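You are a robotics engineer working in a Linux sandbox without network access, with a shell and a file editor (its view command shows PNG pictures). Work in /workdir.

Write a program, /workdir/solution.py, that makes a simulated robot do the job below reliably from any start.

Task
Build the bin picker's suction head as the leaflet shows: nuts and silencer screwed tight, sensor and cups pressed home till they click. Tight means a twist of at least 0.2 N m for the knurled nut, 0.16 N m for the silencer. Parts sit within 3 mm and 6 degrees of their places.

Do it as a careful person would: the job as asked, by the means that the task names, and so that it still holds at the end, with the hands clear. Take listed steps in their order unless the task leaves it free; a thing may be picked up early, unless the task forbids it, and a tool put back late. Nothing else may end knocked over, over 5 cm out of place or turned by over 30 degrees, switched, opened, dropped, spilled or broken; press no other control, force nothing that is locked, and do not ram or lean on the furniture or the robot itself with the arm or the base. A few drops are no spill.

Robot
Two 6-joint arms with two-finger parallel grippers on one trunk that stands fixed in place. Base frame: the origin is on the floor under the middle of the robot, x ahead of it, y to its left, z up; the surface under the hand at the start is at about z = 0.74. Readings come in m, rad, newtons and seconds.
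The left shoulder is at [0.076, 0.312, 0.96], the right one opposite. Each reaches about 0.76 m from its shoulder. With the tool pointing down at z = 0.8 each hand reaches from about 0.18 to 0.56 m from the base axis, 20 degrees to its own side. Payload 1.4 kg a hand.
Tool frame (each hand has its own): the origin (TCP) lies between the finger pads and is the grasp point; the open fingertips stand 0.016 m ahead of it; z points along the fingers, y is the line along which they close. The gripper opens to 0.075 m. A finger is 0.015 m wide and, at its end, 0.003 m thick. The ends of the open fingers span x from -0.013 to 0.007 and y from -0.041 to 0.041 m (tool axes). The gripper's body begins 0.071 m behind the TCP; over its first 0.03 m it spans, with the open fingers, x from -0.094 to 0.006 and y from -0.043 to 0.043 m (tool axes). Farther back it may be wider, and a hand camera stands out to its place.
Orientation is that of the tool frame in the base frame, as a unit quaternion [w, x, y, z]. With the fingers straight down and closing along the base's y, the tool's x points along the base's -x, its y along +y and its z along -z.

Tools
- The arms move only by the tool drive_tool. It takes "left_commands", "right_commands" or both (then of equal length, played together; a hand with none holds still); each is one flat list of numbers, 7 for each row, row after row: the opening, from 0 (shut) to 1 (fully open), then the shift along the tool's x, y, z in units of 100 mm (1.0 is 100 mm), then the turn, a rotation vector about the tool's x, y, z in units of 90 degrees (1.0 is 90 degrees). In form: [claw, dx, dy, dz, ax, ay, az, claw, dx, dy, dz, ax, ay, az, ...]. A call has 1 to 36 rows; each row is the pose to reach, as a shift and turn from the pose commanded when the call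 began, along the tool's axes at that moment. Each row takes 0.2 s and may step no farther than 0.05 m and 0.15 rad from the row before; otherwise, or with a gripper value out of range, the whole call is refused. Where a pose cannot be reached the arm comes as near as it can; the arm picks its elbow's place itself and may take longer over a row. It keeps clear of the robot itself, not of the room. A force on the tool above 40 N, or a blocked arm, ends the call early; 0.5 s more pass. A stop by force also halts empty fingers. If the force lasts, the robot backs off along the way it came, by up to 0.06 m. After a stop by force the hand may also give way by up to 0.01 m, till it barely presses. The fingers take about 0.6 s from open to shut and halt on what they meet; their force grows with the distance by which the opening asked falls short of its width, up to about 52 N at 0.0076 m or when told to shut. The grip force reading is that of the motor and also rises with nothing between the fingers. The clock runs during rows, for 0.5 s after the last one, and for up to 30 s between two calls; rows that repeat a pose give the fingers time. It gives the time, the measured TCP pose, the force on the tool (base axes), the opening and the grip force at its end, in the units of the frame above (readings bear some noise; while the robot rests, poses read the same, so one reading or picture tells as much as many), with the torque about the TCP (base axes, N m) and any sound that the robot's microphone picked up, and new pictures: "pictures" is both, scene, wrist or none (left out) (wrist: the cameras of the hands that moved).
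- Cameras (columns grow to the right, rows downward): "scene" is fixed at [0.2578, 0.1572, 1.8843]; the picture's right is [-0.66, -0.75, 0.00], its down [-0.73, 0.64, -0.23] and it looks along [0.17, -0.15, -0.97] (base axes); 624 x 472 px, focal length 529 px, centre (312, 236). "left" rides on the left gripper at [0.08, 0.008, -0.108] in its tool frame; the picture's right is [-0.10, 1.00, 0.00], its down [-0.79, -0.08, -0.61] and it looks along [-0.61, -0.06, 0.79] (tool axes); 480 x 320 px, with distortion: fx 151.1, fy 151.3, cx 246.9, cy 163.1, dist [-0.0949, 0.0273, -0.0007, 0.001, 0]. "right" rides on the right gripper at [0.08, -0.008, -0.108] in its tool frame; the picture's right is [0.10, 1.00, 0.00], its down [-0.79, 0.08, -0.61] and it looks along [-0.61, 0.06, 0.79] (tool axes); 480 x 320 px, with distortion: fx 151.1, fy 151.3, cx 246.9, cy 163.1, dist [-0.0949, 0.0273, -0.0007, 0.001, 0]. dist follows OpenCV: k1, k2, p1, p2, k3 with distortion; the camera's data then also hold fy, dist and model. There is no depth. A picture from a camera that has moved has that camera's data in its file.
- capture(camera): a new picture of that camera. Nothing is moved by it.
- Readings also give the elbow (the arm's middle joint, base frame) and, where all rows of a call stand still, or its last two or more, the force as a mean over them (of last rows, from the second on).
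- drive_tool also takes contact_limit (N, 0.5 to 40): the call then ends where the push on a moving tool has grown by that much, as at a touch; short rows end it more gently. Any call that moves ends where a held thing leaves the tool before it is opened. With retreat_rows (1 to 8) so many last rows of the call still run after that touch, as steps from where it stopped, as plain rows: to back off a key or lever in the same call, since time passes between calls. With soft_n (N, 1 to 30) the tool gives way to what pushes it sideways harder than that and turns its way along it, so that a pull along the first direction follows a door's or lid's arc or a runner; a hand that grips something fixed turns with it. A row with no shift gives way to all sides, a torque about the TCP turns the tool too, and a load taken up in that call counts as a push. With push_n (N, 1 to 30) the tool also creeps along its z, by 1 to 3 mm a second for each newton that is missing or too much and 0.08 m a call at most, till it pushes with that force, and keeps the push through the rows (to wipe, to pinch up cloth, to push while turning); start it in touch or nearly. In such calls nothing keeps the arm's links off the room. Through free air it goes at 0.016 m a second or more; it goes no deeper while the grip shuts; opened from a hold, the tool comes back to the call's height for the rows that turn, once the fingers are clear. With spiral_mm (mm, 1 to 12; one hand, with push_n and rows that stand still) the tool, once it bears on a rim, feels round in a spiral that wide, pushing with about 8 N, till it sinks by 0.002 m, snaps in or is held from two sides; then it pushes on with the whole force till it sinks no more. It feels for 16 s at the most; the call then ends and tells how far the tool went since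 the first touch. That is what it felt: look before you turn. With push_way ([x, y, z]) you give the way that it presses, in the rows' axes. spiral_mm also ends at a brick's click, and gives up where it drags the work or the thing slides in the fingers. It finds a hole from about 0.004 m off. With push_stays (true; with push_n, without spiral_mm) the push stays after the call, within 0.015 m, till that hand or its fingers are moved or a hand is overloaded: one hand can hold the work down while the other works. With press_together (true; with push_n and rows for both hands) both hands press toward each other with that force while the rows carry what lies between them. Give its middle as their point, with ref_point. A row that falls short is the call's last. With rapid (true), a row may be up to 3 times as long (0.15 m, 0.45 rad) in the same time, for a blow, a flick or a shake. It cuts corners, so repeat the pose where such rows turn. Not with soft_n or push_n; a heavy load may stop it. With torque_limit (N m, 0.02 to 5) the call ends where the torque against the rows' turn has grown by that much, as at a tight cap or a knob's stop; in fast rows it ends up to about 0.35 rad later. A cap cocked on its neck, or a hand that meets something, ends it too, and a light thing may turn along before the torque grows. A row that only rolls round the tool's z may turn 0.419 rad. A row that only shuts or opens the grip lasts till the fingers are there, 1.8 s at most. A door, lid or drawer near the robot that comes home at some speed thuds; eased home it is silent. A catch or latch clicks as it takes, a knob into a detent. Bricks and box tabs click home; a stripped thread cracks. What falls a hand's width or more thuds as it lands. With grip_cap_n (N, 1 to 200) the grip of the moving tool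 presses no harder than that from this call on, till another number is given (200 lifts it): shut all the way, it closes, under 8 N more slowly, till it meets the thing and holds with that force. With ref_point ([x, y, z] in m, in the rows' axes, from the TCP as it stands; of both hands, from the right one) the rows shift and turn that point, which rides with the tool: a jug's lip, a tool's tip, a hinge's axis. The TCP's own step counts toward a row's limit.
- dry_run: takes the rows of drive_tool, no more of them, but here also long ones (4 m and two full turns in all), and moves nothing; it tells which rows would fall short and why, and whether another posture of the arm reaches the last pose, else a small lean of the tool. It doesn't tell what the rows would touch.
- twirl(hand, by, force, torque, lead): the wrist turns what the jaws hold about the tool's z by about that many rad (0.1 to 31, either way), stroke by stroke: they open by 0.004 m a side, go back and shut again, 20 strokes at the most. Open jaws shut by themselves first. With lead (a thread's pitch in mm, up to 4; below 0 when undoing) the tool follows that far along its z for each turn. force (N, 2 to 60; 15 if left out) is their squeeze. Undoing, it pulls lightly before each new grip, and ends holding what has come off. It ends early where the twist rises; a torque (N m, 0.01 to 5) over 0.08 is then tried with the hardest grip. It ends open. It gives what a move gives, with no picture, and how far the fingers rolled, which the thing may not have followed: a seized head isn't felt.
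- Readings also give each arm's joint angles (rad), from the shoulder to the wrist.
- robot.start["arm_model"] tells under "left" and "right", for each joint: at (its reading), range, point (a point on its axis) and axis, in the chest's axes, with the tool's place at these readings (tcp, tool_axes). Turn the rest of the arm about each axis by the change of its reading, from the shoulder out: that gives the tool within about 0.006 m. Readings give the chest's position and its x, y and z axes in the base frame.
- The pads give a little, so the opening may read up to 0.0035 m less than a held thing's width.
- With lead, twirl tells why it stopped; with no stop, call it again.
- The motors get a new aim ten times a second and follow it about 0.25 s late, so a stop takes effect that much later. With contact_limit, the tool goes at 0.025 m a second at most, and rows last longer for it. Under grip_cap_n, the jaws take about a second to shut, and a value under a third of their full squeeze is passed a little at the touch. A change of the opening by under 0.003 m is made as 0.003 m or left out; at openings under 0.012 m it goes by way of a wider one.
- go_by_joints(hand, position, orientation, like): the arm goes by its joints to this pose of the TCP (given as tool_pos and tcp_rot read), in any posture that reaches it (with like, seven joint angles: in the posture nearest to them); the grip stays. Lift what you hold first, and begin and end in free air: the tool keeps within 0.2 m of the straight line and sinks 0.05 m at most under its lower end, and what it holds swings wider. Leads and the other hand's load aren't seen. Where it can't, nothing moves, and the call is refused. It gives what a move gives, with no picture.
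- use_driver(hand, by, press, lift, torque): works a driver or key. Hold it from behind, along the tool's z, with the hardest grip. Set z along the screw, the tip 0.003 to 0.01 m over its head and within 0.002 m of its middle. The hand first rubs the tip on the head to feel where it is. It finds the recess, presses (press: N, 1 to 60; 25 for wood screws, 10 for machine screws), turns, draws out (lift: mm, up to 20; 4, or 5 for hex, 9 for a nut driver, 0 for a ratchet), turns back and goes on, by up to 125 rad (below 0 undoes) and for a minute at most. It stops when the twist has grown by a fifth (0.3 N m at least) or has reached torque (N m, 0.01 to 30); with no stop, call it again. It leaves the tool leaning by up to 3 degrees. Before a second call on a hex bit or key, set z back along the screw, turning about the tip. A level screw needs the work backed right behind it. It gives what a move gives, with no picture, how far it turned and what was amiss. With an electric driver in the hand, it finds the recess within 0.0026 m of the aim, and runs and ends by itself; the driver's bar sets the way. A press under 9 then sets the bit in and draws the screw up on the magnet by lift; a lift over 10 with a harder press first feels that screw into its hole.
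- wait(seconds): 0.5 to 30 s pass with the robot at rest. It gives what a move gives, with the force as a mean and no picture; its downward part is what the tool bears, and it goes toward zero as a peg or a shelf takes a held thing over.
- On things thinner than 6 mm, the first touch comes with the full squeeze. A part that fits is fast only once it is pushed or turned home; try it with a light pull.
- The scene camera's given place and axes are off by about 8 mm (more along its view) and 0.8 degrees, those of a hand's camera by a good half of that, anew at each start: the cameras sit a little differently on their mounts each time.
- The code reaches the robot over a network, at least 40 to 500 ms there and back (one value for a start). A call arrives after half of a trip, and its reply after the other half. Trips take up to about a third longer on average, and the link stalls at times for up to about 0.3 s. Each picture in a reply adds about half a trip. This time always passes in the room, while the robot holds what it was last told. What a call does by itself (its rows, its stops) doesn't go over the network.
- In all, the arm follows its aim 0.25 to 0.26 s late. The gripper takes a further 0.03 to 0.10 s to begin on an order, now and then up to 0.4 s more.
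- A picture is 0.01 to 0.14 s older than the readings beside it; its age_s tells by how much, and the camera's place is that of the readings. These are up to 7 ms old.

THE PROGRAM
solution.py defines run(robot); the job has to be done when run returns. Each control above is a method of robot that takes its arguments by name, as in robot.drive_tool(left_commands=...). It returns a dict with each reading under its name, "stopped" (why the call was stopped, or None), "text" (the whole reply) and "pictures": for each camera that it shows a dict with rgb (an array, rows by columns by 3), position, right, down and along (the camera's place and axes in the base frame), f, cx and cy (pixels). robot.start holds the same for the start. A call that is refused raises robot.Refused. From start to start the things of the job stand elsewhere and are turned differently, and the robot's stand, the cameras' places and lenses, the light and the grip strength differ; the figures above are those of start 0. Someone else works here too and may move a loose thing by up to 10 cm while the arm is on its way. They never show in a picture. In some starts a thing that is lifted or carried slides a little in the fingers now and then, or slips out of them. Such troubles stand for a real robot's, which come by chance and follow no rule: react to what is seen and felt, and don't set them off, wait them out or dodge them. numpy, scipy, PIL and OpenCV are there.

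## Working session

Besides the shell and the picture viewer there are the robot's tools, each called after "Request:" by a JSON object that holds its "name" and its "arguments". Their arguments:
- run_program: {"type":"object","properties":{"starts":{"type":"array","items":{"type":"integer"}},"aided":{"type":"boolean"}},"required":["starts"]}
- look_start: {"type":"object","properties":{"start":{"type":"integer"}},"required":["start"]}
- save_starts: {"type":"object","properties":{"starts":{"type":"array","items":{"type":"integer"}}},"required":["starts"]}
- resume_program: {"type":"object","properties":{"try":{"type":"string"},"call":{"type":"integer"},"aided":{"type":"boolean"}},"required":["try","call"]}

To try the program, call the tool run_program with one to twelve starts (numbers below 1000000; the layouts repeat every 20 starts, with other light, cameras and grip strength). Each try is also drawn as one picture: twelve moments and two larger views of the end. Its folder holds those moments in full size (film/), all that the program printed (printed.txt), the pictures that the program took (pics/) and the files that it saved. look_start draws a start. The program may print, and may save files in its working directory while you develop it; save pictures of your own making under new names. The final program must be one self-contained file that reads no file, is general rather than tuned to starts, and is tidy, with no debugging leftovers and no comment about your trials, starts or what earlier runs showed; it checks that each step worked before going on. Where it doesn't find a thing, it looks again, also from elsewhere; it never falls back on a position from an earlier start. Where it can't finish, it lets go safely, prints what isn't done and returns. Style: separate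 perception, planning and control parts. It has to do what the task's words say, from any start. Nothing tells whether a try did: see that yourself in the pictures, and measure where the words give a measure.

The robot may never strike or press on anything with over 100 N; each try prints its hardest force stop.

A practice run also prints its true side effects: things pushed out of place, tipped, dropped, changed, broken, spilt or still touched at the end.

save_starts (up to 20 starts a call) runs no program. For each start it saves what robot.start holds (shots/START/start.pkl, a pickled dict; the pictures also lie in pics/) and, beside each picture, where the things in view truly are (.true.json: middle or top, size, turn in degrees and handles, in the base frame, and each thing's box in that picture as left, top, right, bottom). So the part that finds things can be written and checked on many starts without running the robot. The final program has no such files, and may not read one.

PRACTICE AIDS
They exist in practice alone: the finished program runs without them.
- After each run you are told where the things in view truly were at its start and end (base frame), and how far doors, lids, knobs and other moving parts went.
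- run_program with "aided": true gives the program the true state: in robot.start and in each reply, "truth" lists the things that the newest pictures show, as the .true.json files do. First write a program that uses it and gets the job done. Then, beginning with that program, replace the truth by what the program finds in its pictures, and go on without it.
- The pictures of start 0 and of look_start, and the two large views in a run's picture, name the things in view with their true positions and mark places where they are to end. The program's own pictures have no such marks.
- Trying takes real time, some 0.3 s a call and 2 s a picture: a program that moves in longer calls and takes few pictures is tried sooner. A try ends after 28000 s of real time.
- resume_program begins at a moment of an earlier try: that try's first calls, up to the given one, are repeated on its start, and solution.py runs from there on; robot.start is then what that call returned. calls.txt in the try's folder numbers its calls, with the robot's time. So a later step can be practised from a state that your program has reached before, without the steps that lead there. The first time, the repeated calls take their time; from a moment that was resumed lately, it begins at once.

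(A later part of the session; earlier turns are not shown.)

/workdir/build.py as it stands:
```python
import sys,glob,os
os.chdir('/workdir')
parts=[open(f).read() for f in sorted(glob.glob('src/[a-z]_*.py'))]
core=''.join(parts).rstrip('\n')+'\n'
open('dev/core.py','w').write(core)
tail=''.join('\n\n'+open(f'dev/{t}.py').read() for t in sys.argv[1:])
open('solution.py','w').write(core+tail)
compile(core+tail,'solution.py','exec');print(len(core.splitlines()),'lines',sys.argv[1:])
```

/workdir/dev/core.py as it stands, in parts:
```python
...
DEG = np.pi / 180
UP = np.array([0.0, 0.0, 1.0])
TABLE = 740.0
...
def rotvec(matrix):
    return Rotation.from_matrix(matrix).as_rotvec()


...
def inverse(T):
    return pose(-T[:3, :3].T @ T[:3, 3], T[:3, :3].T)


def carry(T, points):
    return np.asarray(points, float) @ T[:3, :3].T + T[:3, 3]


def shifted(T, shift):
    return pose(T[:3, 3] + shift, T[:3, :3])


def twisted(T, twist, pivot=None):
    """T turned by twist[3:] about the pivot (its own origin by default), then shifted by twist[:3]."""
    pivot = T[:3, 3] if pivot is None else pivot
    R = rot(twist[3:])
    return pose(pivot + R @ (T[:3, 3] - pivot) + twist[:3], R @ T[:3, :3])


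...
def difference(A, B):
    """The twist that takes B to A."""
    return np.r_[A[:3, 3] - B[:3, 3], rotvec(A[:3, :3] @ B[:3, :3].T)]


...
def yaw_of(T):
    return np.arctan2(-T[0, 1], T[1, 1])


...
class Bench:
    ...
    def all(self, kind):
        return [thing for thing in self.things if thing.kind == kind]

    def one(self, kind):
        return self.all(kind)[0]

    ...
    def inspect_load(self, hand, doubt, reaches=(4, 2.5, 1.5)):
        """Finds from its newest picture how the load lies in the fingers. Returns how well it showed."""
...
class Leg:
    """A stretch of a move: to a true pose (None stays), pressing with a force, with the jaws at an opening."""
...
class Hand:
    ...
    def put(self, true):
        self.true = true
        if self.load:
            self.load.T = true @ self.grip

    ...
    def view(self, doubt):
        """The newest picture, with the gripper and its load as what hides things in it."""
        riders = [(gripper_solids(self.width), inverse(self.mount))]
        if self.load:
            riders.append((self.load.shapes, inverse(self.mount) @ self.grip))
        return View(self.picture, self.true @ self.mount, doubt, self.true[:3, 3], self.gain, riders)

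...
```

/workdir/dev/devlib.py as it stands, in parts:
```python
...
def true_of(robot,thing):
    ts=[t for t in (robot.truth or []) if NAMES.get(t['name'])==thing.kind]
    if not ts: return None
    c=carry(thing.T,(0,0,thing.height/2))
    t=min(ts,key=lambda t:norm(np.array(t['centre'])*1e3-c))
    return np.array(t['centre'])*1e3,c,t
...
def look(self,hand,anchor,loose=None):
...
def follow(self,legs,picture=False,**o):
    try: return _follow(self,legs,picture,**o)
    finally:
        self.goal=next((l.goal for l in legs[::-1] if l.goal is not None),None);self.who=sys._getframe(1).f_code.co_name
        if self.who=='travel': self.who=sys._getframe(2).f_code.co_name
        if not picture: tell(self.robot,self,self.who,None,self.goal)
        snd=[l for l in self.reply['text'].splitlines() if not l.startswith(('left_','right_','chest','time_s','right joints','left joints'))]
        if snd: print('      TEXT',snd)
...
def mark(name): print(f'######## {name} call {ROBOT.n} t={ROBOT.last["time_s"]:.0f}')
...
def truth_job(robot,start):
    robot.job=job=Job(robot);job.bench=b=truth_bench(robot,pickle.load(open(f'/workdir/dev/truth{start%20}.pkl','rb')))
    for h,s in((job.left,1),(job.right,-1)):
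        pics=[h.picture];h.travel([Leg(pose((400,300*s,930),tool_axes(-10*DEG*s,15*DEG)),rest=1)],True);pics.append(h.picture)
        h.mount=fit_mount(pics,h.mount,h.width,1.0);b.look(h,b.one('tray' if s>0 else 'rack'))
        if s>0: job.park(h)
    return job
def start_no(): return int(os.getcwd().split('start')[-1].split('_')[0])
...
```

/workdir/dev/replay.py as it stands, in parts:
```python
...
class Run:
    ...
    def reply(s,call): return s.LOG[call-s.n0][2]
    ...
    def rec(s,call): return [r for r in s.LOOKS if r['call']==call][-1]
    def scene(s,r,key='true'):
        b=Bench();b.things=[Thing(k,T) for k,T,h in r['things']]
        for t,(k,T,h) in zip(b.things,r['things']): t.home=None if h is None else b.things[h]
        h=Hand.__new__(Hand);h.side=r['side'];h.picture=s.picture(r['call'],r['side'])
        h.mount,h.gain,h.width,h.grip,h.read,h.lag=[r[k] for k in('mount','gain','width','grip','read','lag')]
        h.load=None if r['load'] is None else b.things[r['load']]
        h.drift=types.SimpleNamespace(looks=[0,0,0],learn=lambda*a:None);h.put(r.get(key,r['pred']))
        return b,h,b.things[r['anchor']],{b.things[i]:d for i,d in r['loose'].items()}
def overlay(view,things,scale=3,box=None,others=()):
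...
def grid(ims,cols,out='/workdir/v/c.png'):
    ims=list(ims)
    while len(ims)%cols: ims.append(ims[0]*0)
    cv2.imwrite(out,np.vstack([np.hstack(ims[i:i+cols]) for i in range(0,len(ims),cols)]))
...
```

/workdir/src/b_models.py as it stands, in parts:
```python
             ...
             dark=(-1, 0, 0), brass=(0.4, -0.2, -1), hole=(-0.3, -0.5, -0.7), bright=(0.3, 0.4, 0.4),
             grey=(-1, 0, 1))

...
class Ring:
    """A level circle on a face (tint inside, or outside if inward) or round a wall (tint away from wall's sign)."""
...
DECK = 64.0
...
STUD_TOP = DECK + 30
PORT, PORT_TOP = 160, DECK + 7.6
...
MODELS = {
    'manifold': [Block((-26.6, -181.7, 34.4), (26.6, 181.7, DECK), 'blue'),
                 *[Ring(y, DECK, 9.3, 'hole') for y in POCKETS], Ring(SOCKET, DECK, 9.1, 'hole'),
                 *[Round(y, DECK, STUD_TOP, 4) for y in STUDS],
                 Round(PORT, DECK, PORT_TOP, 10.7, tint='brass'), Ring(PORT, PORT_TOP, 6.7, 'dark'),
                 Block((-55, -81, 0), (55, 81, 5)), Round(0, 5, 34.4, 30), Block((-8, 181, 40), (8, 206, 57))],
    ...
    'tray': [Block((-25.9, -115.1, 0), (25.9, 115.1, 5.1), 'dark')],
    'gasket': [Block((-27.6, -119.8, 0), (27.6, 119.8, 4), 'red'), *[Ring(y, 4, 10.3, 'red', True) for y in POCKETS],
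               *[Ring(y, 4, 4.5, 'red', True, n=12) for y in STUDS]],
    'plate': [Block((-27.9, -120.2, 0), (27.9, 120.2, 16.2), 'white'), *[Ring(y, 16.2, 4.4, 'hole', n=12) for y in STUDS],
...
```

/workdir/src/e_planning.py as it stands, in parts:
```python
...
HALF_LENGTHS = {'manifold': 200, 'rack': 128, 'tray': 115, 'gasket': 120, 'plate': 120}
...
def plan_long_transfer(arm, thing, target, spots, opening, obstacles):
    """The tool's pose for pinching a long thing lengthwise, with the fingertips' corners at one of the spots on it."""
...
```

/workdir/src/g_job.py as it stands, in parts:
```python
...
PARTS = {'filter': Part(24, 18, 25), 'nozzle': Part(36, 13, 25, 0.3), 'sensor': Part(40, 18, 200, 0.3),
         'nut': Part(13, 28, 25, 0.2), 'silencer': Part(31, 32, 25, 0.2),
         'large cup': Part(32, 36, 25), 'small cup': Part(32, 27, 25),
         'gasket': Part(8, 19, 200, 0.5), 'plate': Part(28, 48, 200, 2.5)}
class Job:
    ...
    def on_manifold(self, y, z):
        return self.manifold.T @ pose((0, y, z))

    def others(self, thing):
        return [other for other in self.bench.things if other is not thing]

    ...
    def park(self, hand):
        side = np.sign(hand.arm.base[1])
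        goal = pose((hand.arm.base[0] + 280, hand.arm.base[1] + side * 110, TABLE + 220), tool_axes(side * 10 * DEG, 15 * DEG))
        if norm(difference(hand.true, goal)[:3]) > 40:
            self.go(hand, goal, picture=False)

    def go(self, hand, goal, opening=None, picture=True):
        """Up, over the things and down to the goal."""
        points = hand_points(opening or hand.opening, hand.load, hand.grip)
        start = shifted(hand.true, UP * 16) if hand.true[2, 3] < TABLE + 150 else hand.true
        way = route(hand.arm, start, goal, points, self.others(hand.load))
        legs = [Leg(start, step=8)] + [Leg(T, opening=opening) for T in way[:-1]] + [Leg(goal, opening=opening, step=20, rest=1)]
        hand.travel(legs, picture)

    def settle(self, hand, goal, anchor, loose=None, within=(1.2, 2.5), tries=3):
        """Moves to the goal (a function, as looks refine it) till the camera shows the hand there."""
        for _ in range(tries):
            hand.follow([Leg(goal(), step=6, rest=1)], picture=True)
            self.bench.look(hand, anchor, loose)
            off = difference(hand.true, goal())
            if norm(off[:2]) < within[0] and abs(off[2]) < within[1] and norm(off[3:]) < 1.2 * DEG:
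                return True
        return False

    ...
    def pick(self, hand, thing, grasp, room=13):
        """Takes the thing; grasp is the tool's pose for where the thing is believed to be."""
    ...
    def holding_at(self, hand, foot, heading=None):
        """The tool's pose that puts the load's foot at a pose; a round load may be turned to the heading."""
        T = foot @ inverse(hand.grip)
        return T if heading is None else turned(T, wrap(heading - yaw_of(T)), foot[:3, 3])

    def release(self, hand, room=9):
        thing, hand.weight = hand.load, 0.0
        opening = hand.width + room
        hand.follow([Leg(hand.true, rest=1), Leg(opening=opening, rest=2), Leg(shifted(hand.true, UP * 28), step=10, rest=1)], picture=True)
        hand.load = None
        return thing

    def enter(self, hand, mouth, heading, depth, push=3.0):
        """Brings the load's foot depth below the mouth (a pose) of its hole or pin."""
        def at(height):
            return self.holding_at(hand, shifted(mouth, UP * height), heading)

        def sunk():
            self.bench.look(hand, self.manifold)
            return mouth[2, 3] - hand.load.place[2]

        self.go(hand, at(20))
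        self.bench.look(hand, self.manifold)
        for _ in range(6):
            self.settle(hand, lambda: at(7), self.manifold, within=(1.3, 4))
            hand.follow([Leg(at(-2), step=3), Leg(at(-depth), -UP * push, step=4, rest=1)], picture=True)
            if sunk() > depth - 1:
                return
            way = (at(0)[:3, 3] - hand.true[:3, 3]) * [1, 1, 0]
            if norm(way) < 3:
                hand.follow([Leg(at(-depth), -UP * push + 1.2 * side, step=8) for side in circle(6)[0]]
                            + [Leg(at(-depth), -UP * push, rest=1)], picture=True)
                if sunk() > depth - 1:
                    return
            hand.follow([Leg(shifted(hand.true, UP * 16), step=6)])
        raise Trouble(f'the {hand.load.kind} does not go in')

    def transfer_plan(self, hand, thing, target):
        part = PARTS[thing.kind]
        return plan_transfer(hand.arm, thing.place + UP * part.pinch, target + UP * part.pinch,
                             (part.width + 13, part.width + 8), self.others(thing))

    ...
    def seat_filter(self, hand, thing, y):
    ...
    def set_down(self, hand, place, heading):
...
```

```bash
cd /workdir && cat >> src/g_job.py <<'EOF'
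EOF
python3 - <<'EOF'
def sub(f,a,b,n=1):
    s=open(f).read();assert s.count(a)>=1,(f,a);open(f,'w').write(s.replace(a,b,n))
sub('/workdir/src/g_job.py','''    def release(self''','''    def look_with_load(self, hand):
        self.bench.look(hand, self.manifold)
        long = hand.load.kind in HALF_LENGTHS
        grip, shown = self.bench.inspect_load(hand, (2, 1, 2, 0.02, 0.04, 0.02) if long else (1.5, 0.3, 1.5, 0.01, 0.04, 0.01))
        if shown > 0.45:
            hand.grip = grip
            hand.put(hand.true)
        return shown

    def release(self''')
sub('/workdir/src/g_job.py','''            self.bench.look(hand, anchor, loose)
            off = difference''','''            self.look_with_load(hand) if hand.load else self.bench.look(hand, anchor, loose)
            off = difference''')
sub('/workdir/src/g_job.py','''        self.go(hand, at(20))
        self.bench.look(hand, self.manifold)''','''        self.go(hand, at(20))
        self.look_with_load(hand)''')
s=open('/workdir/dev/devlib.py').read()
s+='''
_lwl=Job.look_with_load
def lwl(self,hand):
    g=hand.grip;q=_lwl(self,hand);d=difference(hand.true@hand.grip,hand.true@g)
    r=true_of(hand.robot,hand.load)
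    print(f'      load q={q:.2f} moved={d[:3]} {d[3:]/DEG} foot={hand.load.place} rv={rotvec(hand.load.T[:3,:3])/DEG}',f'e-t={r[1]-r[0]}' if r else '')
    return q
Job.look_with_load=lwl
'''
open('/workdir/dev/devlib.py','w').write(s)
EOF
cat > dev/x6.py <<'EOF'
def pick_long(job,hand,t,spot,opening,target,hover,push):
    b=job.bench
    _,grasp=plan_long_transfer(hand.arm,t,target,[np.array(spot)],opening,[x for x in job.others(t) if x.kind!='filter'])
    rel=inverse(t.T)@grasp;loose={t:(5,5,0,0,0,0.03)};anchor=b.one('rack' if hand.side=='right' else 'tray')
    job.go(hand,shifted(grasp,UP*30),opening);b.look(hand,anchor,loose)
    job.settle(hand,lambda:shifted(t.T@rel,UP*hover),anchor,loose,(1.5,2.5))
    hand.follow([Leg(t.T@rel,-UP*push,step=3,rest=1)],True);b.look(hand,anchor,loose)
    hand.follow([Leg(opening=0,rest=3)],True,grip_cap_n=200);b.look(hand,anchor,loose)
    hand.load,hand.grip,hand.weight=t,inverse(hand.true)@t.T,PARTS[t.kind].weight
    hand.follow([Leg(shifted(hand.true,UP*25),step=5,rest=1)],True);job.look_with_load(hand)
def exp(robot):
    job=truth_job(robot,start_no());b=job.bench;L,R=job.left,job.right
    n=b.one('nozzle');spot=np.array([400.,-60,TABLE])
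    _,grasp,place=job.transfer_plan(R,n,spot);job.pick(R,n,grasp);job.set_down(R,spot,yaw_of(place));job.park(R)
    mouth=job.on_manifold(PORT,PORT_TOP)
    _,grasp,place=job.transfer_plan(L,n,mouth[:3,3]-UP*10);job.pick(L,n,grasp);job.enter(L,mouth,yaw_of(place),6)
    job.release(L);n.T=job.on_manifold(PORT,DECK-16);n.home=job.manifold;b.look(L,job.manifold);job.park(L)
    for f,y in zip(sorted(b.all('filter'),key=lambda t:-t.place[1]),(60,20,-20,-60)): job.seat_filter(R,f,y)
    mark('filters')
    g=b.one('gasket')
    pick_long(job,R,g,(0,0,0.3),36,job.on_manifold(0,DECK+10),8,2.0)
    mark('gasket up')
    job.enter(R,job.on_manifold(0,STUD_TOP),None,10,2.0)
    R.follow([Leg(job.holding_at(R,job.on_manifold(0,DECK+11)),step=3,rest=1)],True);job.look_with_load(R)
    job.release(R,14);g.T=job.on_manifold(0,DECK);b.look(R,job.manifold,{g:(1,1,5,0.03,0.03,0.01)});job.park(R)
    mark('gasket')
    p=b.one('plate')
    pick_long(job,L,p,(0,0,19.8),64,job.on_manifold(0,DECK+4),14,0.0)
    mark('plate up')
    job.enter(L,job.on_manifold(0,STUD_TOP),None,10,2.0)
    L.follow([Leg(job.holding_at(L,job.on_manifold(0,DECK+2)),step=3,rest=1)],True);job.look_with_load(L)
    job.release(L,14);p.T=job.on_manifold(0,DECK+4);b.look(L,job.manifold,{p:(1,1,5,0.03,0.03,0.01)})
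    mark('plate')
EOF
python3 build.py devlib x6
```

```text
971 lines ['devlib', 'x6']
```

Request:
{"name": "run_program", "arguments": {"starts": [10], "aided": true}}

```text
start 10: the program ran to its end; ended at 233 s after 87 calls; force stops 0; side effects: sh gasket is still touched; picture: runs/008_start10/film.png
truly, at the start (base frame, m): filter cartridge middle [0.476, -0.18, 0.757], turned -90.0 degrees; filter cartridge middle [0.476, -0.264, 0.757], turned -90.0 degrees; filter cartridge middle [0.476, -0.306, 0.757], turned -90.0 degrees; filter cartridge middle [0.476, -0.39, 0.757], turned -90.0 degrees; ejector nozzle middle [0.476, -0.222, 0.764], turned -90.0 degrees; gasket middle [0.581, -0.305, 0.756], turned -90.0 degrees; cup plate middle [0.581, 0.405, 0.769], turned -90.0 degrees; knurled nut middle [0.41, 0.049, 0.748], turned -75.0 degrees; knurled nut middle [0.492, 0.157, 0.748], turned -123.0 degrees; silencer middle [0.478, -0.027, 0.758], turned -58.0 degrees; proximity sensor middle [0.476, -0.348, 0.766], turned -90.0 degrees; large suction cup middle [0.476, 0.478, 0.763], turned -90.0 degrees; small suction cup middle [0.476, 0.416, 0.763], turned -90.0 degrees; small suction cup middle [0.476, 0.292, 0.763], turned -90.0 degrees; large suction cup middle [0.476, 0.354, 0.763], turned -90.0 degrees
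truly, at the end (base frame, m): filter cartridge middle [0.566, 0.109, 0.801], turned -67.0 degrees; filter cartridge middle [0.566, 0.07, 0.801], turned -59.0 degrees; filter cartridge middle [0.566, 0.03, 0.801], turned -56.0 degrees; filter cartridge middle [0.566, -0.011, 0.801], turned -50.0 degrees; ejector nozzle middle [0.566, 0.209, 0.808], turned -34.0 degrees; gasket middle [0.568, 0.05, 0.848], turned -91.0 degrees; cup plate middle [0.581, 0.405, 0.769], turned -90.0 degrees; knurled nut middle [0.41, 0.049, 0.748], turned -75.0 degrees; knurled nut middle [0.492, 0.157, 0.748], turned -123.0 degrees; silencer middle [0.478, -0.027, 0.758], turned -58.0 degrees; proximity sensor middle [0.476, -0.348, 0.766], turned -90.0 degrees; large suction cup middle [0.476, 0.478, 0.763], turned -90.0 degrees; small suction cup middle [0.476, 0.416, 0.763], turned -90.0 degrees; small suction cup middle [0.476, 0.292, 0.763], turned -90.0 degrees; large suction cup middle [0.476, 0.354, 0.763], turned -90.0 degrees; leaflet middle [0.762, 0.02, 0.873], turned -97.0 degrees
 sur=[-0.2 0.4 0.2]  w=17.5 F=[-2.9 -1.6 3.9] Mz=0.02 off=[2.5 0.2 9.9] [0.2 -0.9 -0.1] TRUE=[569  51 836] 1/-91 e-t=[-0.5 -1.0 0.0]
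[77] r enter w=17.5 F=[8.4 9.1 -1.1] Mz=-0.05 off=[0.3 -0.3 0.9] [-0.3 0.1 0.0]
[78] r settle q=0.74 sur=[-0.2 -0.4 -0.8]  w=17.5 F=[0.3 0.1 -0.7] Mz=0.03 off=[-1.1 -1.3 -2.6] [-0.1 -0.0 0.2] TRUE=[565  50 840] 0/-91 e-t=[-0.3 -1.5 0.4]
      load q=0.66 moved=[-0.0 0.1 0.0] [0.2 0.0 -0.0] foot=[564.7 48.6 838.4] rv=[0.1 -0.0 0.1] e-t=[-0.3 -1.4 0.4]
[79] r settle q=0.72 sur=[0.0 -0.0 0.0]  w=17.5 F=[-1.8 -1.4 -0.3] Mz=-0.01 off=[-0.5 -1.2 -1.2] [-0.1 -0.2 0.0] TRUE=[566  50 842] 0/-91 e-t=[-0.7 -1.4 -0.1]
      load q=0.66 moved=[0.0 0.0 -0.0] [-0.0 -0.0 -0.0] foot=[565.4 48.6 839.9] rv=[-0.2 -0.2 0.0] e-t=[-0.6 -1.4 -0.1]
[80] r enter q=0.76 sur=[-0.0 0.8 0.8]  w=17.5 F=[-4.2 -3.6 3.8] Mz=0.08 off=[1.6 0.9 10.1] [0.2 -0.8 -0.1] TRUE=[568  52 836] 1/-91 e-t=[-0.5 -1.2 0.3]
[81] r enter q=0.75 sur=[0.0 0.3 -0.2]  w=17.5 F=[1.2 1.1 4.6] Mz=0.00 off=[1.7 1.4 10.1] [0.4 -1.0 -0.2] TRUE=[568  52 836] 1/-91 e-t=[-0.4 -0.8 0.2]
[82] r enter w=17.5 F=[-0.5 0.1 -1.1] Mz=0.02 off=[-0.1 -0.3 -0.3] [-0.2 0.1 -0.0]
[83] r settle q=0.74 sur=[-0.0 -0.5 -0.6]  w=17.5 F=[0.4 0.0 0.8] Mz=0.00 off=[0.1 -1.9 -3.2] [-0.2 0.2 0.1] TRUE=[566  49 840] 1/-91 e-t=[-0.1 -1.1 -0.3]
      load q=0.70 moved=[-0.1 -0.1 0.0] [-0.2 -0.0 -0.0] foot=[565.8 47.8 837.8] rv=[-0.4 0.2 0.1] e-t=[-0.2 -1.2 -0.2]
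[84] r settle q=0.73 sur=[0.0 -0.9 -0.1]  w=17.5 F=[-0.3 -1.6 -0.5] Mz=-0.01 off=[0.3 -1.2 0.8] [-0.3 0.1 0.1] TRUE=[567  50 844] 1/-91 e-t=[-0.9 -1.5 -0.2]
      load q=0.72 moved=[-0.0 0.0 -0.0] [-0.0 -0.1 0.1] foot=[566.1 48.5 841.8] rv=[-0.3 -0.0 0.2] e-t=[-0.9 -1.4 -0.2]
[85] r enter q=0.71 sur=[0.7 0.1 0.9]  w=17.5 F=[-5.0 -3.7 4.7] Mz=0.09 off=[2.2 0.2 9.9] [0.2 -0.7 -0.1] TRUE=[568  51 836] 1/-91 e-t=[0.1 -1.0 -0.0]
[86] r enter q=0.72 sur=[-0.1 0.1 -0.2]  w=17.5 F=[0.9 0.2 4.4] Mz=0.06 off=[2.7 -0.0 9.9] [0.3 -0.9 -0.2] TRUE=[569  51 836] 1/-91 e-t=[-0.3 -1.2 -0.0]
[87] r enter w=17.5 F=[-3.2 -3.7 -1.4] Mz=0.02 off=[-0.6 -0.3 -2.9] [-0.4 0.5 -0.0]
Traceback (most recent call last):
  File "solution.py", line 1082, in run
    try: exp(robot)
         ~~~^^^^^^^
  File "solution.py", line 1117, in exp
    job.enter(R,job.on_manifold(0,STUD_TOP),None,10,2.0)
    ~~~~~~~~~^^^^^^^^^^^^^^^^^^^^^^^^^^^^^^^^^^^^^^^^^^^
  File "solution.py", line 946, in enter
    raise Trouble(f'the {hand.load.kind} does not go in')
core.Trouble: the gasket does not go in
```

```bash
cd /workdir && grep -n -A32 '# filters' runs/008_start10/printed.txt | cut -c1-210; cd dev; python3 replay.py 008_start10 2 3 "(80,90,400,290)" 58 60 64 65
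```

```text
62:######## filters call 50 t=147
63-[51] r go q=0.59 sur=[-0.4 -2.3 3.4] gasket:0.79 w=35.7 F=[-0.6 0.0 2.4] Mz=0.02 off=[-1.4 -1.2 1.8] [-0.1 0.1 0.1] TRUE=[ 581 -305  756] 0/-90 e-t=[0.2 -0.5 0.0]
64-[52] r settle q=0.57 sur=[0.2 -1.1 -0.2] gasket:0.77 w=35.7 F=[-1.6 0.4 -0.2] Mz=0.04 off=[-0.2 -1.0 -1.2] [-0.0 0.6 -0.0] TRUE=[ 581 -305  756] 0/-90 e-t=[-0.4 -1.7 0.0]
65-[53] r pick_long q=0.98 sur=[0.4 -0.1 0.4] gasket:0.71 w=35.7 F=[0.0 0.7 2.0] Mz=0.02 off=[-2.2 0.7 -3.5] [-0.1 0.6 0.0] TRUE=[ 581 -305  756] 0/-90 e-t=[-0.7 -1.8 0.0]
66-[54] r pick_long q=1.00 sur=[0.2 0.4 -0.0] gasket:0.75 w=17.5 F=[-0.3 0.2 2.4] Mz=0.01 TRUE=[ 581 -305  756] 0/-90 e-t=[-0.4 -1.7 0.0]
67-[55] r pick_long q=0.67 sur=[-0.4 0.2 -0.5]  w=17.5 F=[0.0 0.1 -1.7] Mz=0.01 off=[0.9 0.1 1.6] [0.1 0.5 0.1] TRUE=[ 582 -305  783] 0/-90 e-t=[-0.6 -1.6 -0.5]
68-      load q=0.67 moved=[0.5 -0.1 -0.0] [0.2 0.3 1.0] foot=[581.9 -306.7 780.5] rv=[0.3 0.8 1.2] e-t=[-0.1 -1.7 -0.5]
69-######## gasket up call 55 t=161
70-[56] r go q=0.73 sur=[-2.4 1.6 -0.9]  w=17.5 F=[1.5 1.6 1.9] Mz=0.03 off=[-1.0 3.1 5.0] [1.0 -0.1 -0.0] TRUE=[565  54 861] 1/-91 e-t=[-0.2 -0.9 0.0]
71-      load q=0.66 moved=[-0.2 -0.3 0.0] [0.1 0.2 0.3] foot=[564.7 52.8 859.0] rv=[1.1 0.1 0.3] e-t=[-0.3 -1.3 0.0]
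72-[57] r settle q=0.76 sur=[-0.3 -0.1 -0.2]  w=17.5 F=[-0.5 -0.2 -0.1] Mz=0.02 off=[-1.3 -0.8 -1.4] [-0.0 -0.2 0.3] TRUE=[565  50 841] 0/-91 e-t=[-0.4 -1.0 0.7]
73-      load q=0.65 moved=[0.0 -0.1 0.0] [0.0 -0.2 0.1] foot=[564.6 48.9 839.7] rv=[0.0 -0.4 0.4] e-t=[-0.4 -1.1 0.7]
74-[58] r settle q=0.71 sur=[0.2 -0.9 -0.4]  w=17.5 F=[-2.6 -2.6 -0.7] Mz=-0.02 off=[-0.6 -1.9 -1.9] [-0.4 0.0 0.1] TRUE=[566  49 841] 1/-91 e-t=[-0.8 -1.2 0.1]
75-      load q=0.65 moved=[0.0 0.1 0.0] [0.0 0.0 -0.1] foot=[565.2 47.8 839.1] rv=[-0.4 0.1 0.0] e-t=[-0.8 -1.1 0.1]
76-[59] r settle q=0.72 sur=[0.3 -0.6 -0.1]  w=17.5 F=[0.2 1.1 -1.9] Mz=-0.01 off=[-0.3 -1.1 -1.6] [-0.2 0.1 0.1] TRUE=[566  50 841] 1/-91 e-t=[-0.5 -1.3 0.4]
77-      load q=0.66 moved=[0.0 0.0 -0.0] [-0.0 0.0 0.0] foot=[565.5 48.7 839.3] rv=[-0.2 0.1 0.1] e-t=[-0.5 -1.3 0.3]
78-[60] r enter q=0.76 sur=[0.4 0.1 0.8]  w=17.5 F=[0.8 0.8 5.3] Mz=0.07 off=[1.5 -0.4 9.8] [0.2 -0.6 -0.1] TRUE=[568  51 836] 1/-91 e-t=[-0.6 -1.6 -0.1]
79-[61] r enter q=0.74 sur=[0.5 -0.3 -0.1]  w=17.5 F=[3.5 1.8 3.5] Mz=0.15 off=[1.8 -0.6 9.6] [0.2 -0.8 -0.1] TRUE=[568  51 836] 1/-91 e-t=[-0.2 -1.7 -0.2]
80-[62] r enter w=17.5 F=[4.5 4.5 -0.4] Mz=0.02 off=[0.3 0.0 1.7] [-0.2 0.1 -0.1]
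81-[63] r settle q=0.72 sur=[0.5 -1.3 0.1]  w=17.5 F=[0.7 0.9 2.2] Mz=0.03 off=[0.6 -2.8 -0.4] [-0.2 -0.2 -0.3] TRUE=[567  48 842] 0/-91 e-t=[-0.5 -1.1 0.6]
82-      load q=0.68 moved=[-0.2 0.2 0.1] [0.3 -0.0 0.1] foot=[566.3 47.1 840.7] rv=[0.2 -0.2 -0.2] e-t=[-0.7 -0.9 0.7]
83-[64] r settle q=0.73 sur=[0.0 -0.3 -1.3]  w=17.5 F=[8.9 6.6 -0.9] Mz=0.10 off=[-0.2 -0.5 -2.4] [-0.3 0.1 -0.1] TRUE=[566  51 840] 1/-91 e-t=[-0.4 -1.8 0.6]
84-      load q=0.66 moved=[0.0 -0.1 0.0] [0.0 0.0 -0.0] foot=[565.6 49.1 838.6] rv=[-0.3 0.1 -0.2] e-t=[-0.4 -1.9 0.6]
85-[65] r enter q=0.78 sur=[-0.4 1.2 1.3]  w=17.5 F=[0.1 0.4 5.4] Mz=0.03 off=[0.7 0.7 10.1] [0.2 -0.9 0.1] TRUE=[567  52 836] 1/-91 e-t=[-0.3 -1.4 0.3]
86-[66] r enter q=0.75 sur=[-0.4 0.5 0.2]  w=17.5 F=[-4.3 -4.3 3.7] Mz=0.07 off=[2.2 1.8 10.1] [0.3 -1.0 0.1] TRUE=[569  53 836] 1/-91 e-t=[-0.8 -1.3 0.3]
87-[67] r enter w=17.5 F=[-8.6 -7.1 -2.5] Mz=-0.03 off=[-0.7 -1.1 -0.1] [-0.2 0.2 -0.1]
88-[68] r settle q=0.75 sur=[-0.3 -1.0 -0.8]  w=17.5 F=[-4.1 -4.0 -0.3] Mz=-0.01 off=[-0.8 -1.5 -2.8] [-0.2 -0.0 0.1] TRUE=[566  50 840] 1/-91 e-t=[-1.0 -1.7 0.2]
89-      load q=0.67 moved=[0.1 0.1 -0.0] [-0.1 0.0 -0.1] foot=[565.1 48.4 838.2] rv=[-0.3 -0.0 -0.1] e-t=[-0.9 -1.6 0.2]
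90-[69] r settle q=0.73 sur=[-0.2 0.0 -0.3]  w=17.5 F=[-0.1 0.9 -0.9] Mz=-0.02 off=[-0.1 -0.2 -1.8] [-0.2 0.0 0.0] TRUE=[566  51 841] 1/-91 e-t=[-0.3 -1.5 0.2]
91-      load q=0.70 moved=[-0.0 0.0 0.0] [-0.0 -0.1 0.0] foot=[565.7 49.5 839.2] rv=[-0.2 -0.1 0.1] e-t=[-0.3 -1.4 0.2]
92-[70] r enter q=0.73 sur=[0.7 -0.1 0.6]  w=17.5 F=[-1.1 -0.6 4.4] Mz=0.14 off=[1.5 -0.2 9.9] [0.3 -0.5 -0.2] TRUE=[568  51 836] 0/-91 e-t=[-0.7 -1.3 -0.1]
93-[71] r enter q=0.74 sur=[0.4 -0.2 0.3]  w=17.5 F=[-3.0 -1.5 3.9] Mz=0.11 off=[2.0 -0.1 9.9] [0.2 -0.8 -0.1] TRUE=[568  51 836] 1/-91 e-t=[-0.0 -1.3 -0.0]
94-[72] r enter w=17.5 F=[3.2 2.5 -0.7] Mz=0.05 off=[0.2 -0.0 1.8] [-0.2 0.1 -0.1]
```

View /workdir/v/c.png

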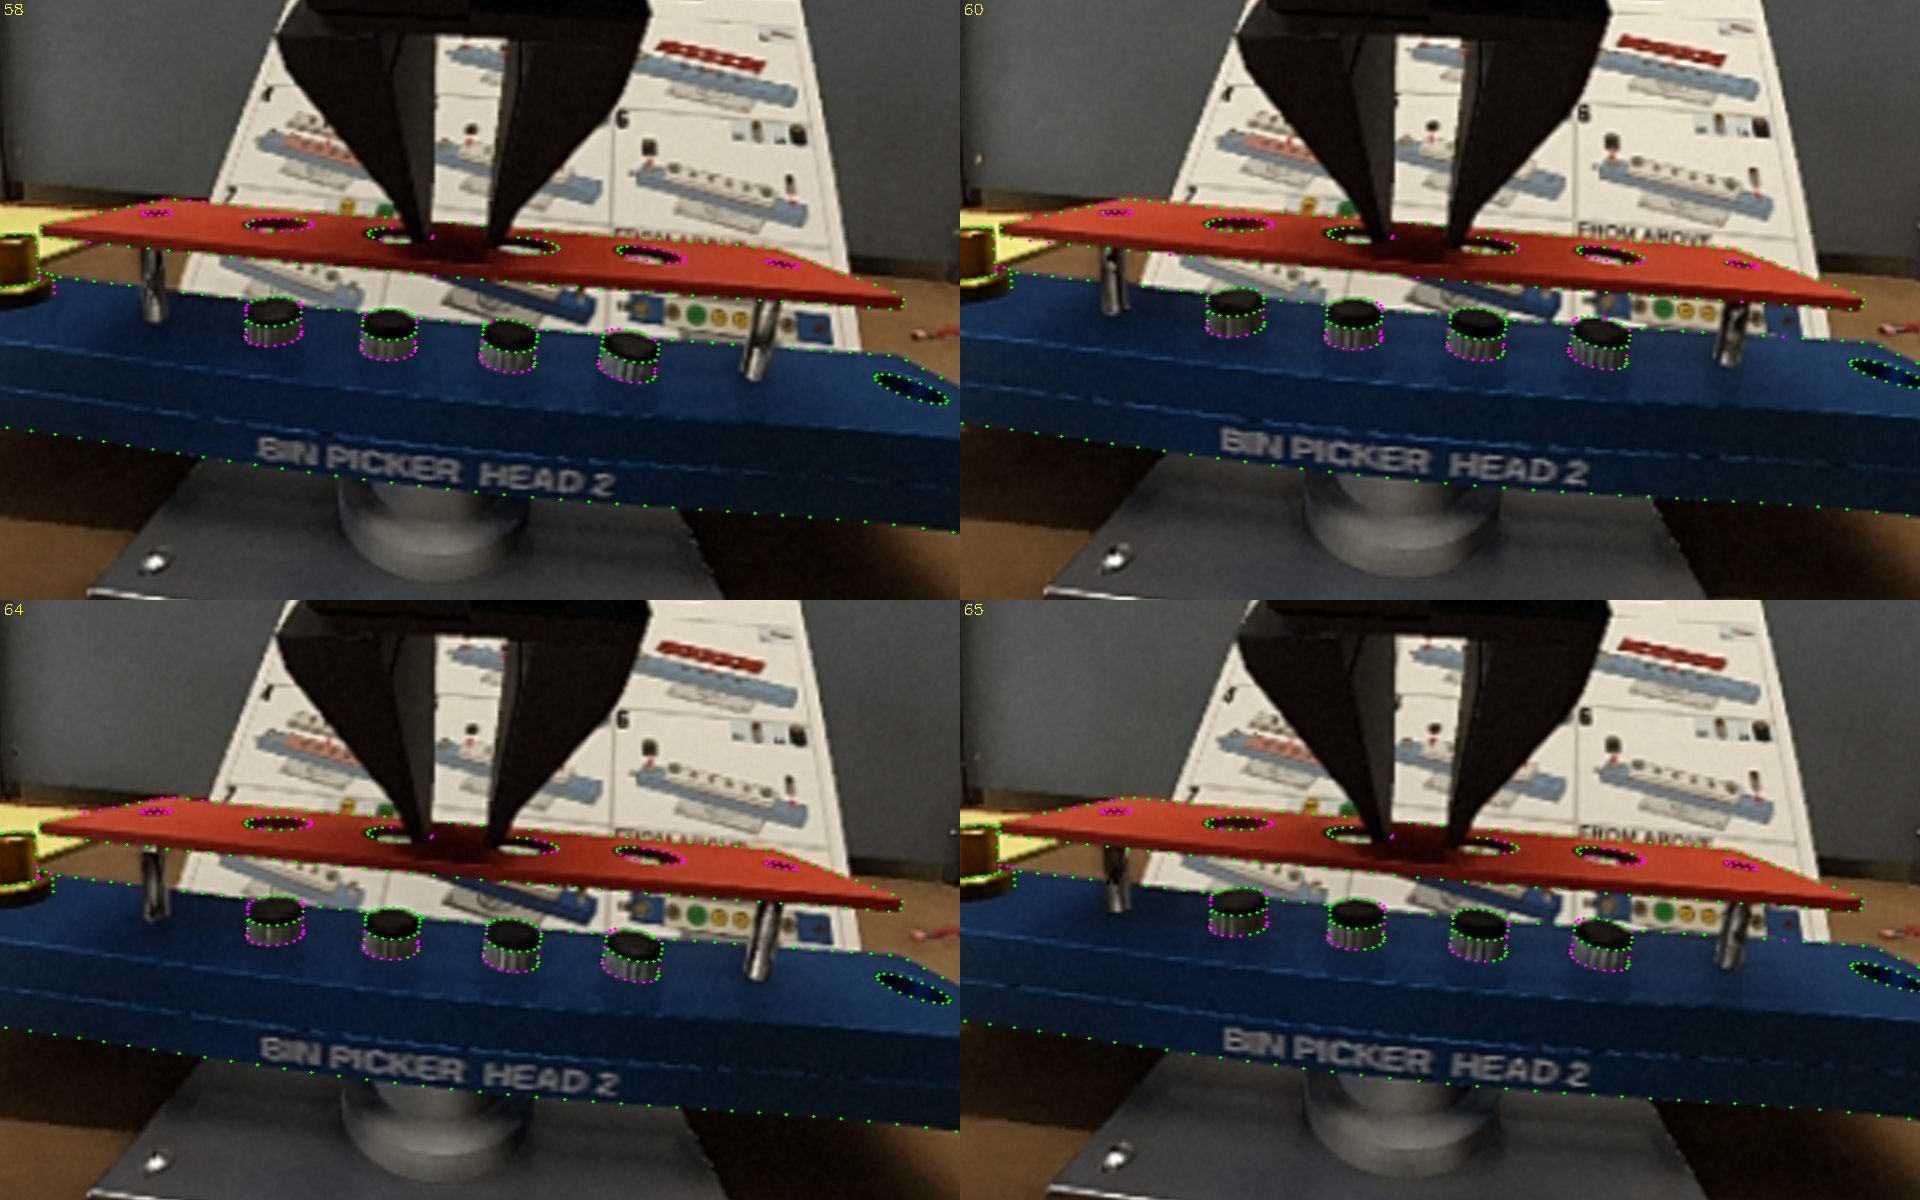

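```bash
cd /workdir/dev && cat > t4.py <<'EOF'
from replay import *
r=Run('008_start10')
ims=[]
b,h,a,l=r.scene(r.rec(58));v=h.view((0,)*6);v.riders=v.riders[:1]
ims=[overlay(v,b.things,12,bx) for bx in((88,148,168,198),(168,155,248,205),(245,160,325,210),(315,165,395,215))]
grid(ims,2)
for c in(56,57,58,59,64,69):
  for name,sh in(('all',MODELS['gasket']),('outline',MODELS['gasket'][:1]),('holes',MODELS['gasket'][1:5])):
    b,h,a,l=r.scene(r.rec(c));h.load.shapes=sh
    G,q=b.inspect_load(h,(5,5,5,0.05,0.05,0.05) if name!='holes' else (0,5,0,0,0,0),(2,1.5,1.5,1.5));T=h.true@G
    print(c,name,round(q,2),T[:3,3],rotvec(T[:3,:3])/DEG,'in tool',G[:3,3])
print(r.rec(58)['pic'])
EOF
python3 t4.py
```

```text
56 all 0.67 [564.72 52.50 859.00] [1.15 0.06 0.49] in tool [2.72 -1.90 15.37]
56 outline 1.0 [564.58 53.78 859.17] [0.99 0.04 -0.16] in tool [2.72 -0.62 15.15]
56 holes 0.43 [564.84 52.46 859.01] [0.98 -0.07 -0.01] in tool [2.62 -1.94 15.46]
57 all 0.67 [564.59 48.82 839.66] [0.00 -0.42 0.41] in tool [2.74 -1.84 15.32]
57 outline 0.95 [564.52 49.93 839.82] [-0.10 -0.47 -0.18] in tool [2.69 -0.73 15.13]
57 holes 0.46 [564.59 48.74 839.66] [-0.00 -0.22 0.27] in tool [2.74 -1.92 15.31]
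58 all 0.65 [565.20 47.85 839.14] [-0.43 0.07 0.02] in tool [2.69 -1.69 15.35]
58 outline 0.95 [565.18 48.30 839.23] [-0.48 0.04 -0.20] in tool [2.64 -1.25 15.26]
58 holes 0.48 [565.16 47.81 839.12] [-0.43 0.04 0.09] in tool [2.72 -1.74 15.33]
59 all 0.66 [565.53 48.68 839.35] [-0.19 0.09 0.12] in tool [2.71 -1.71 15.38]
59 outline 0.95 [565.48 49.51 839.46] [-0.29 0.07 -0.30] in tool [2.66 -0.88 15.25]
59 holes 0.51 [565.50 48.61 839.39] [-0.18 0.08 0.11] in tool [2.69 -1.79 15.34]
64 all 0.67 [565.72 49.13 838.52] [-0.31 0.13 -0.21] in tool [2.72 -1.56 15.33]
64 outline 0.94 [565.59 48.84 838.69] [-0.19 0.04 0.06] in tool [2.70 -1.86 15.13]
64 holes 0.55 [565.59 48.98 838.56] [-0.29 0.09 -0.14] in tool [2.78 -1.71 15.21]
69 all 0.68 [565.63 49.54 839.24] [-0.21 -0.07 0.11] in tool [2.71 -1.46 15.20]
69 outline 0.94 [565.61 49.57 839.35] [-0.20 -0.11 0.14] in tool [2.64 -1.43 15.11]
69 holes 0.6 [565.71 49.49 839.18] [-0.23 0.03 0.04] in tool [2.69 -1.51 15.31]
{'position': array([0.43, 0.05, 0.88]), 'right': array([0.01, 1.00, -0.07]), 'down': array([0.16, 0.07, 0.99]), 'along': array([0.99, -0.02, -0.16]), 'f': 151.1, 'cx': 246.9, 'cy': 163.1, 'fy': 151.3, 'dist': array([-0.09, 0.03, -0.00, 0.00, 0.00]), 'model': 'radial', 'age_s': 0.052, 'call': 58, 'cam': 'right'}
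```

View /workdir/v/c.png

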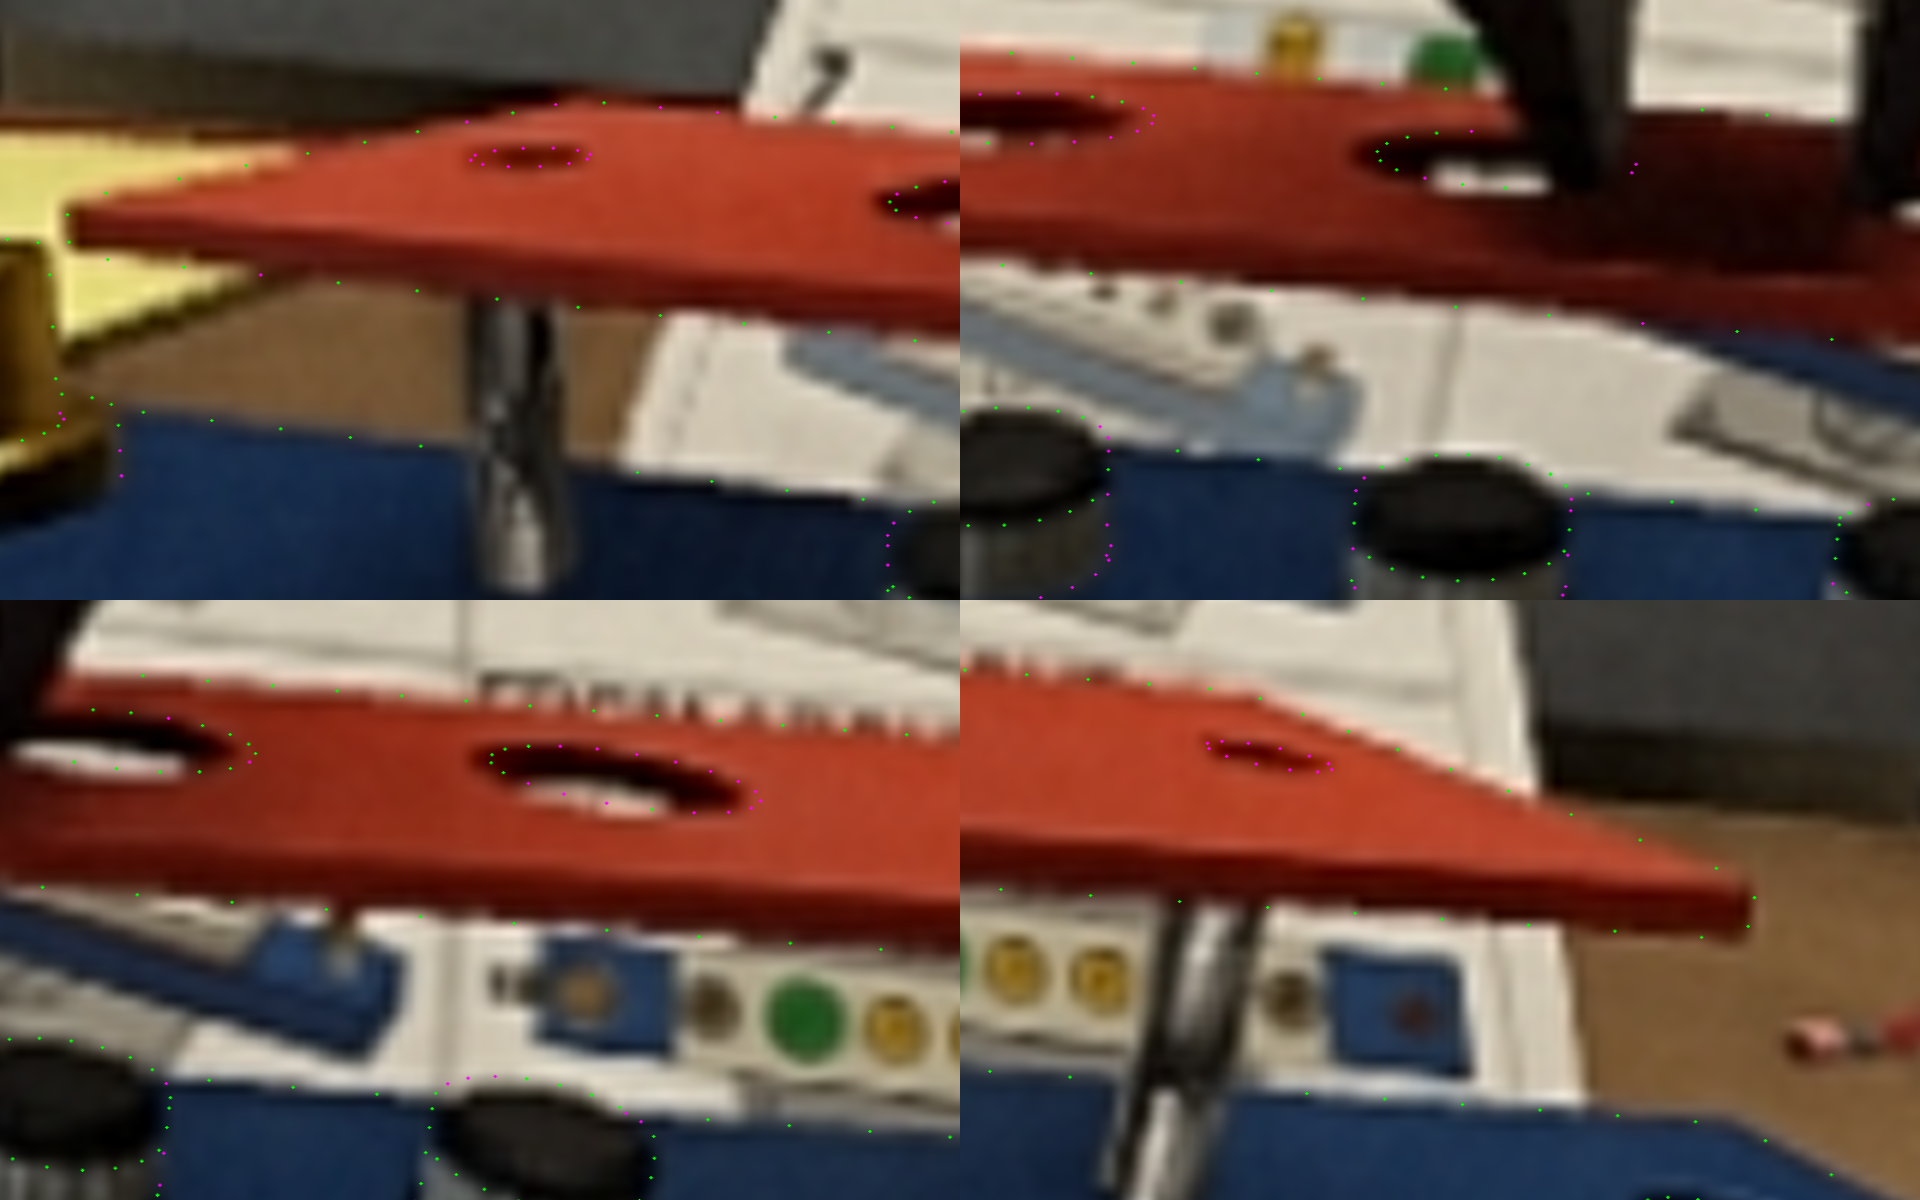

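```bash
cd /workdir && python3 - <<'EOF'
def sub(f,a,b,n=1):
    s=open(f).read();assert s.count(a)>=1,(f,a);open(f,'w').write(s.replace(a,b,n))
sub('src/b_models.py',"grey=(-1, 0, 1))","grey=(-1, 0, 1), rim=(1, -0.4, 0))")
sub('src/b_models.py',"Ring(y, 4, 10.3, 'red', True)","Ring(y, 4, 10.3, 'rim', True, n=28)")
sub('src/b_models.py',"Ring(y, 4, 4.5, 'red', True, n=12)","Ring(y, 4, 4.5, 'rim', True, n=16)")
EOF
python3 build.py; cd dev; cat > t5.py <<'EOF'
from replay import *
r=Run('008_start10')
def tr(c,n):
    t=[t for t in r.reply(c)['truth'] if n in t['name']][0];return np.array(t['centre'])*1e3,t['yaw']+90
for c in(51,52,53,54):
    b,h,a,l=r.scene(r.rec(c),'pred');q=b.look(h,a,l);g=b.one('gasket');print(c,round(q[g],2),g.place-tr(c,'gasket')[0],np.degrees(yaw_of(g.T)).round(2))
for name,yd,sh in(('free',5,MODELS['gasket']),('centred',0.01,MODELS['gasket']),('outline centred',0.01,MODELS['gasket'][:1])):
  E=[]
  for rec in r.LOOKS:
    c=rec['call']
    if c<56: continue
    b,h,a,l=r.scene(rec);h.load.shapes=sh;h.grip=h.grip.copy();h.grip[1,3]=0;h.grip=twisted(h.grip,np.r_[0,0,0,h.true[2,:3]*-0.01])
    G,q=b.inspect_load(h,(5,yd,5,0.05,0.05,0.05),(3,2,1.5,1.5));T=h.true@G
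    t,y=tr(c,'gasket');E.append(np.r_[q,carry(T,(0,0,2))-t,np.degrees(yaw_of(T)),y,G[:3,3],G[:3,1]/DEG])
  print(name,np.mean(E,0),'\n   sd',np.std(E,0))
EOF
python3 t5.py
```

```text
971 lines []
51 0.99 [0.06 -0.24 -2.00] -0.05
52 0.89 [0.04 -0.54 -2.00] 0.03
53 0.98 [-0.05 -0.30 -2.00] 0.11
54 0.97 [-0.10 -0.33 -2.00] 0.38
free [0.92 -0.48 0.37 0.22 -0.91 -1.00 2.75 0.18 15.14 0.01 57.29 -0.48] 
   sd [0.01 0.27 0.25 0.26 0.14 0.00 0.02 0.04 0.06 0.08 0.00 0.19]
centred [0.92 -0.47 0.17 0.22 -0.77 -1.00 2.74 -0.02 15.15 0.08 57.29 -0.60] 
   sd [0.01 0.27 0.25 0.26 0.14 0.00 0.03 0.01 0.06 0.08 0.00 0.18]
outline centred [0.95 -0.53 0.17 0.30 -0.77 -1.00 2.72 -0.01 15.06 0.06 57.29 -0.62] 
   sd [0.02 0.27 0.25 0.26 0.14 0.00 0.02 0.01 0.05 0.09 0.00 0.17]
```

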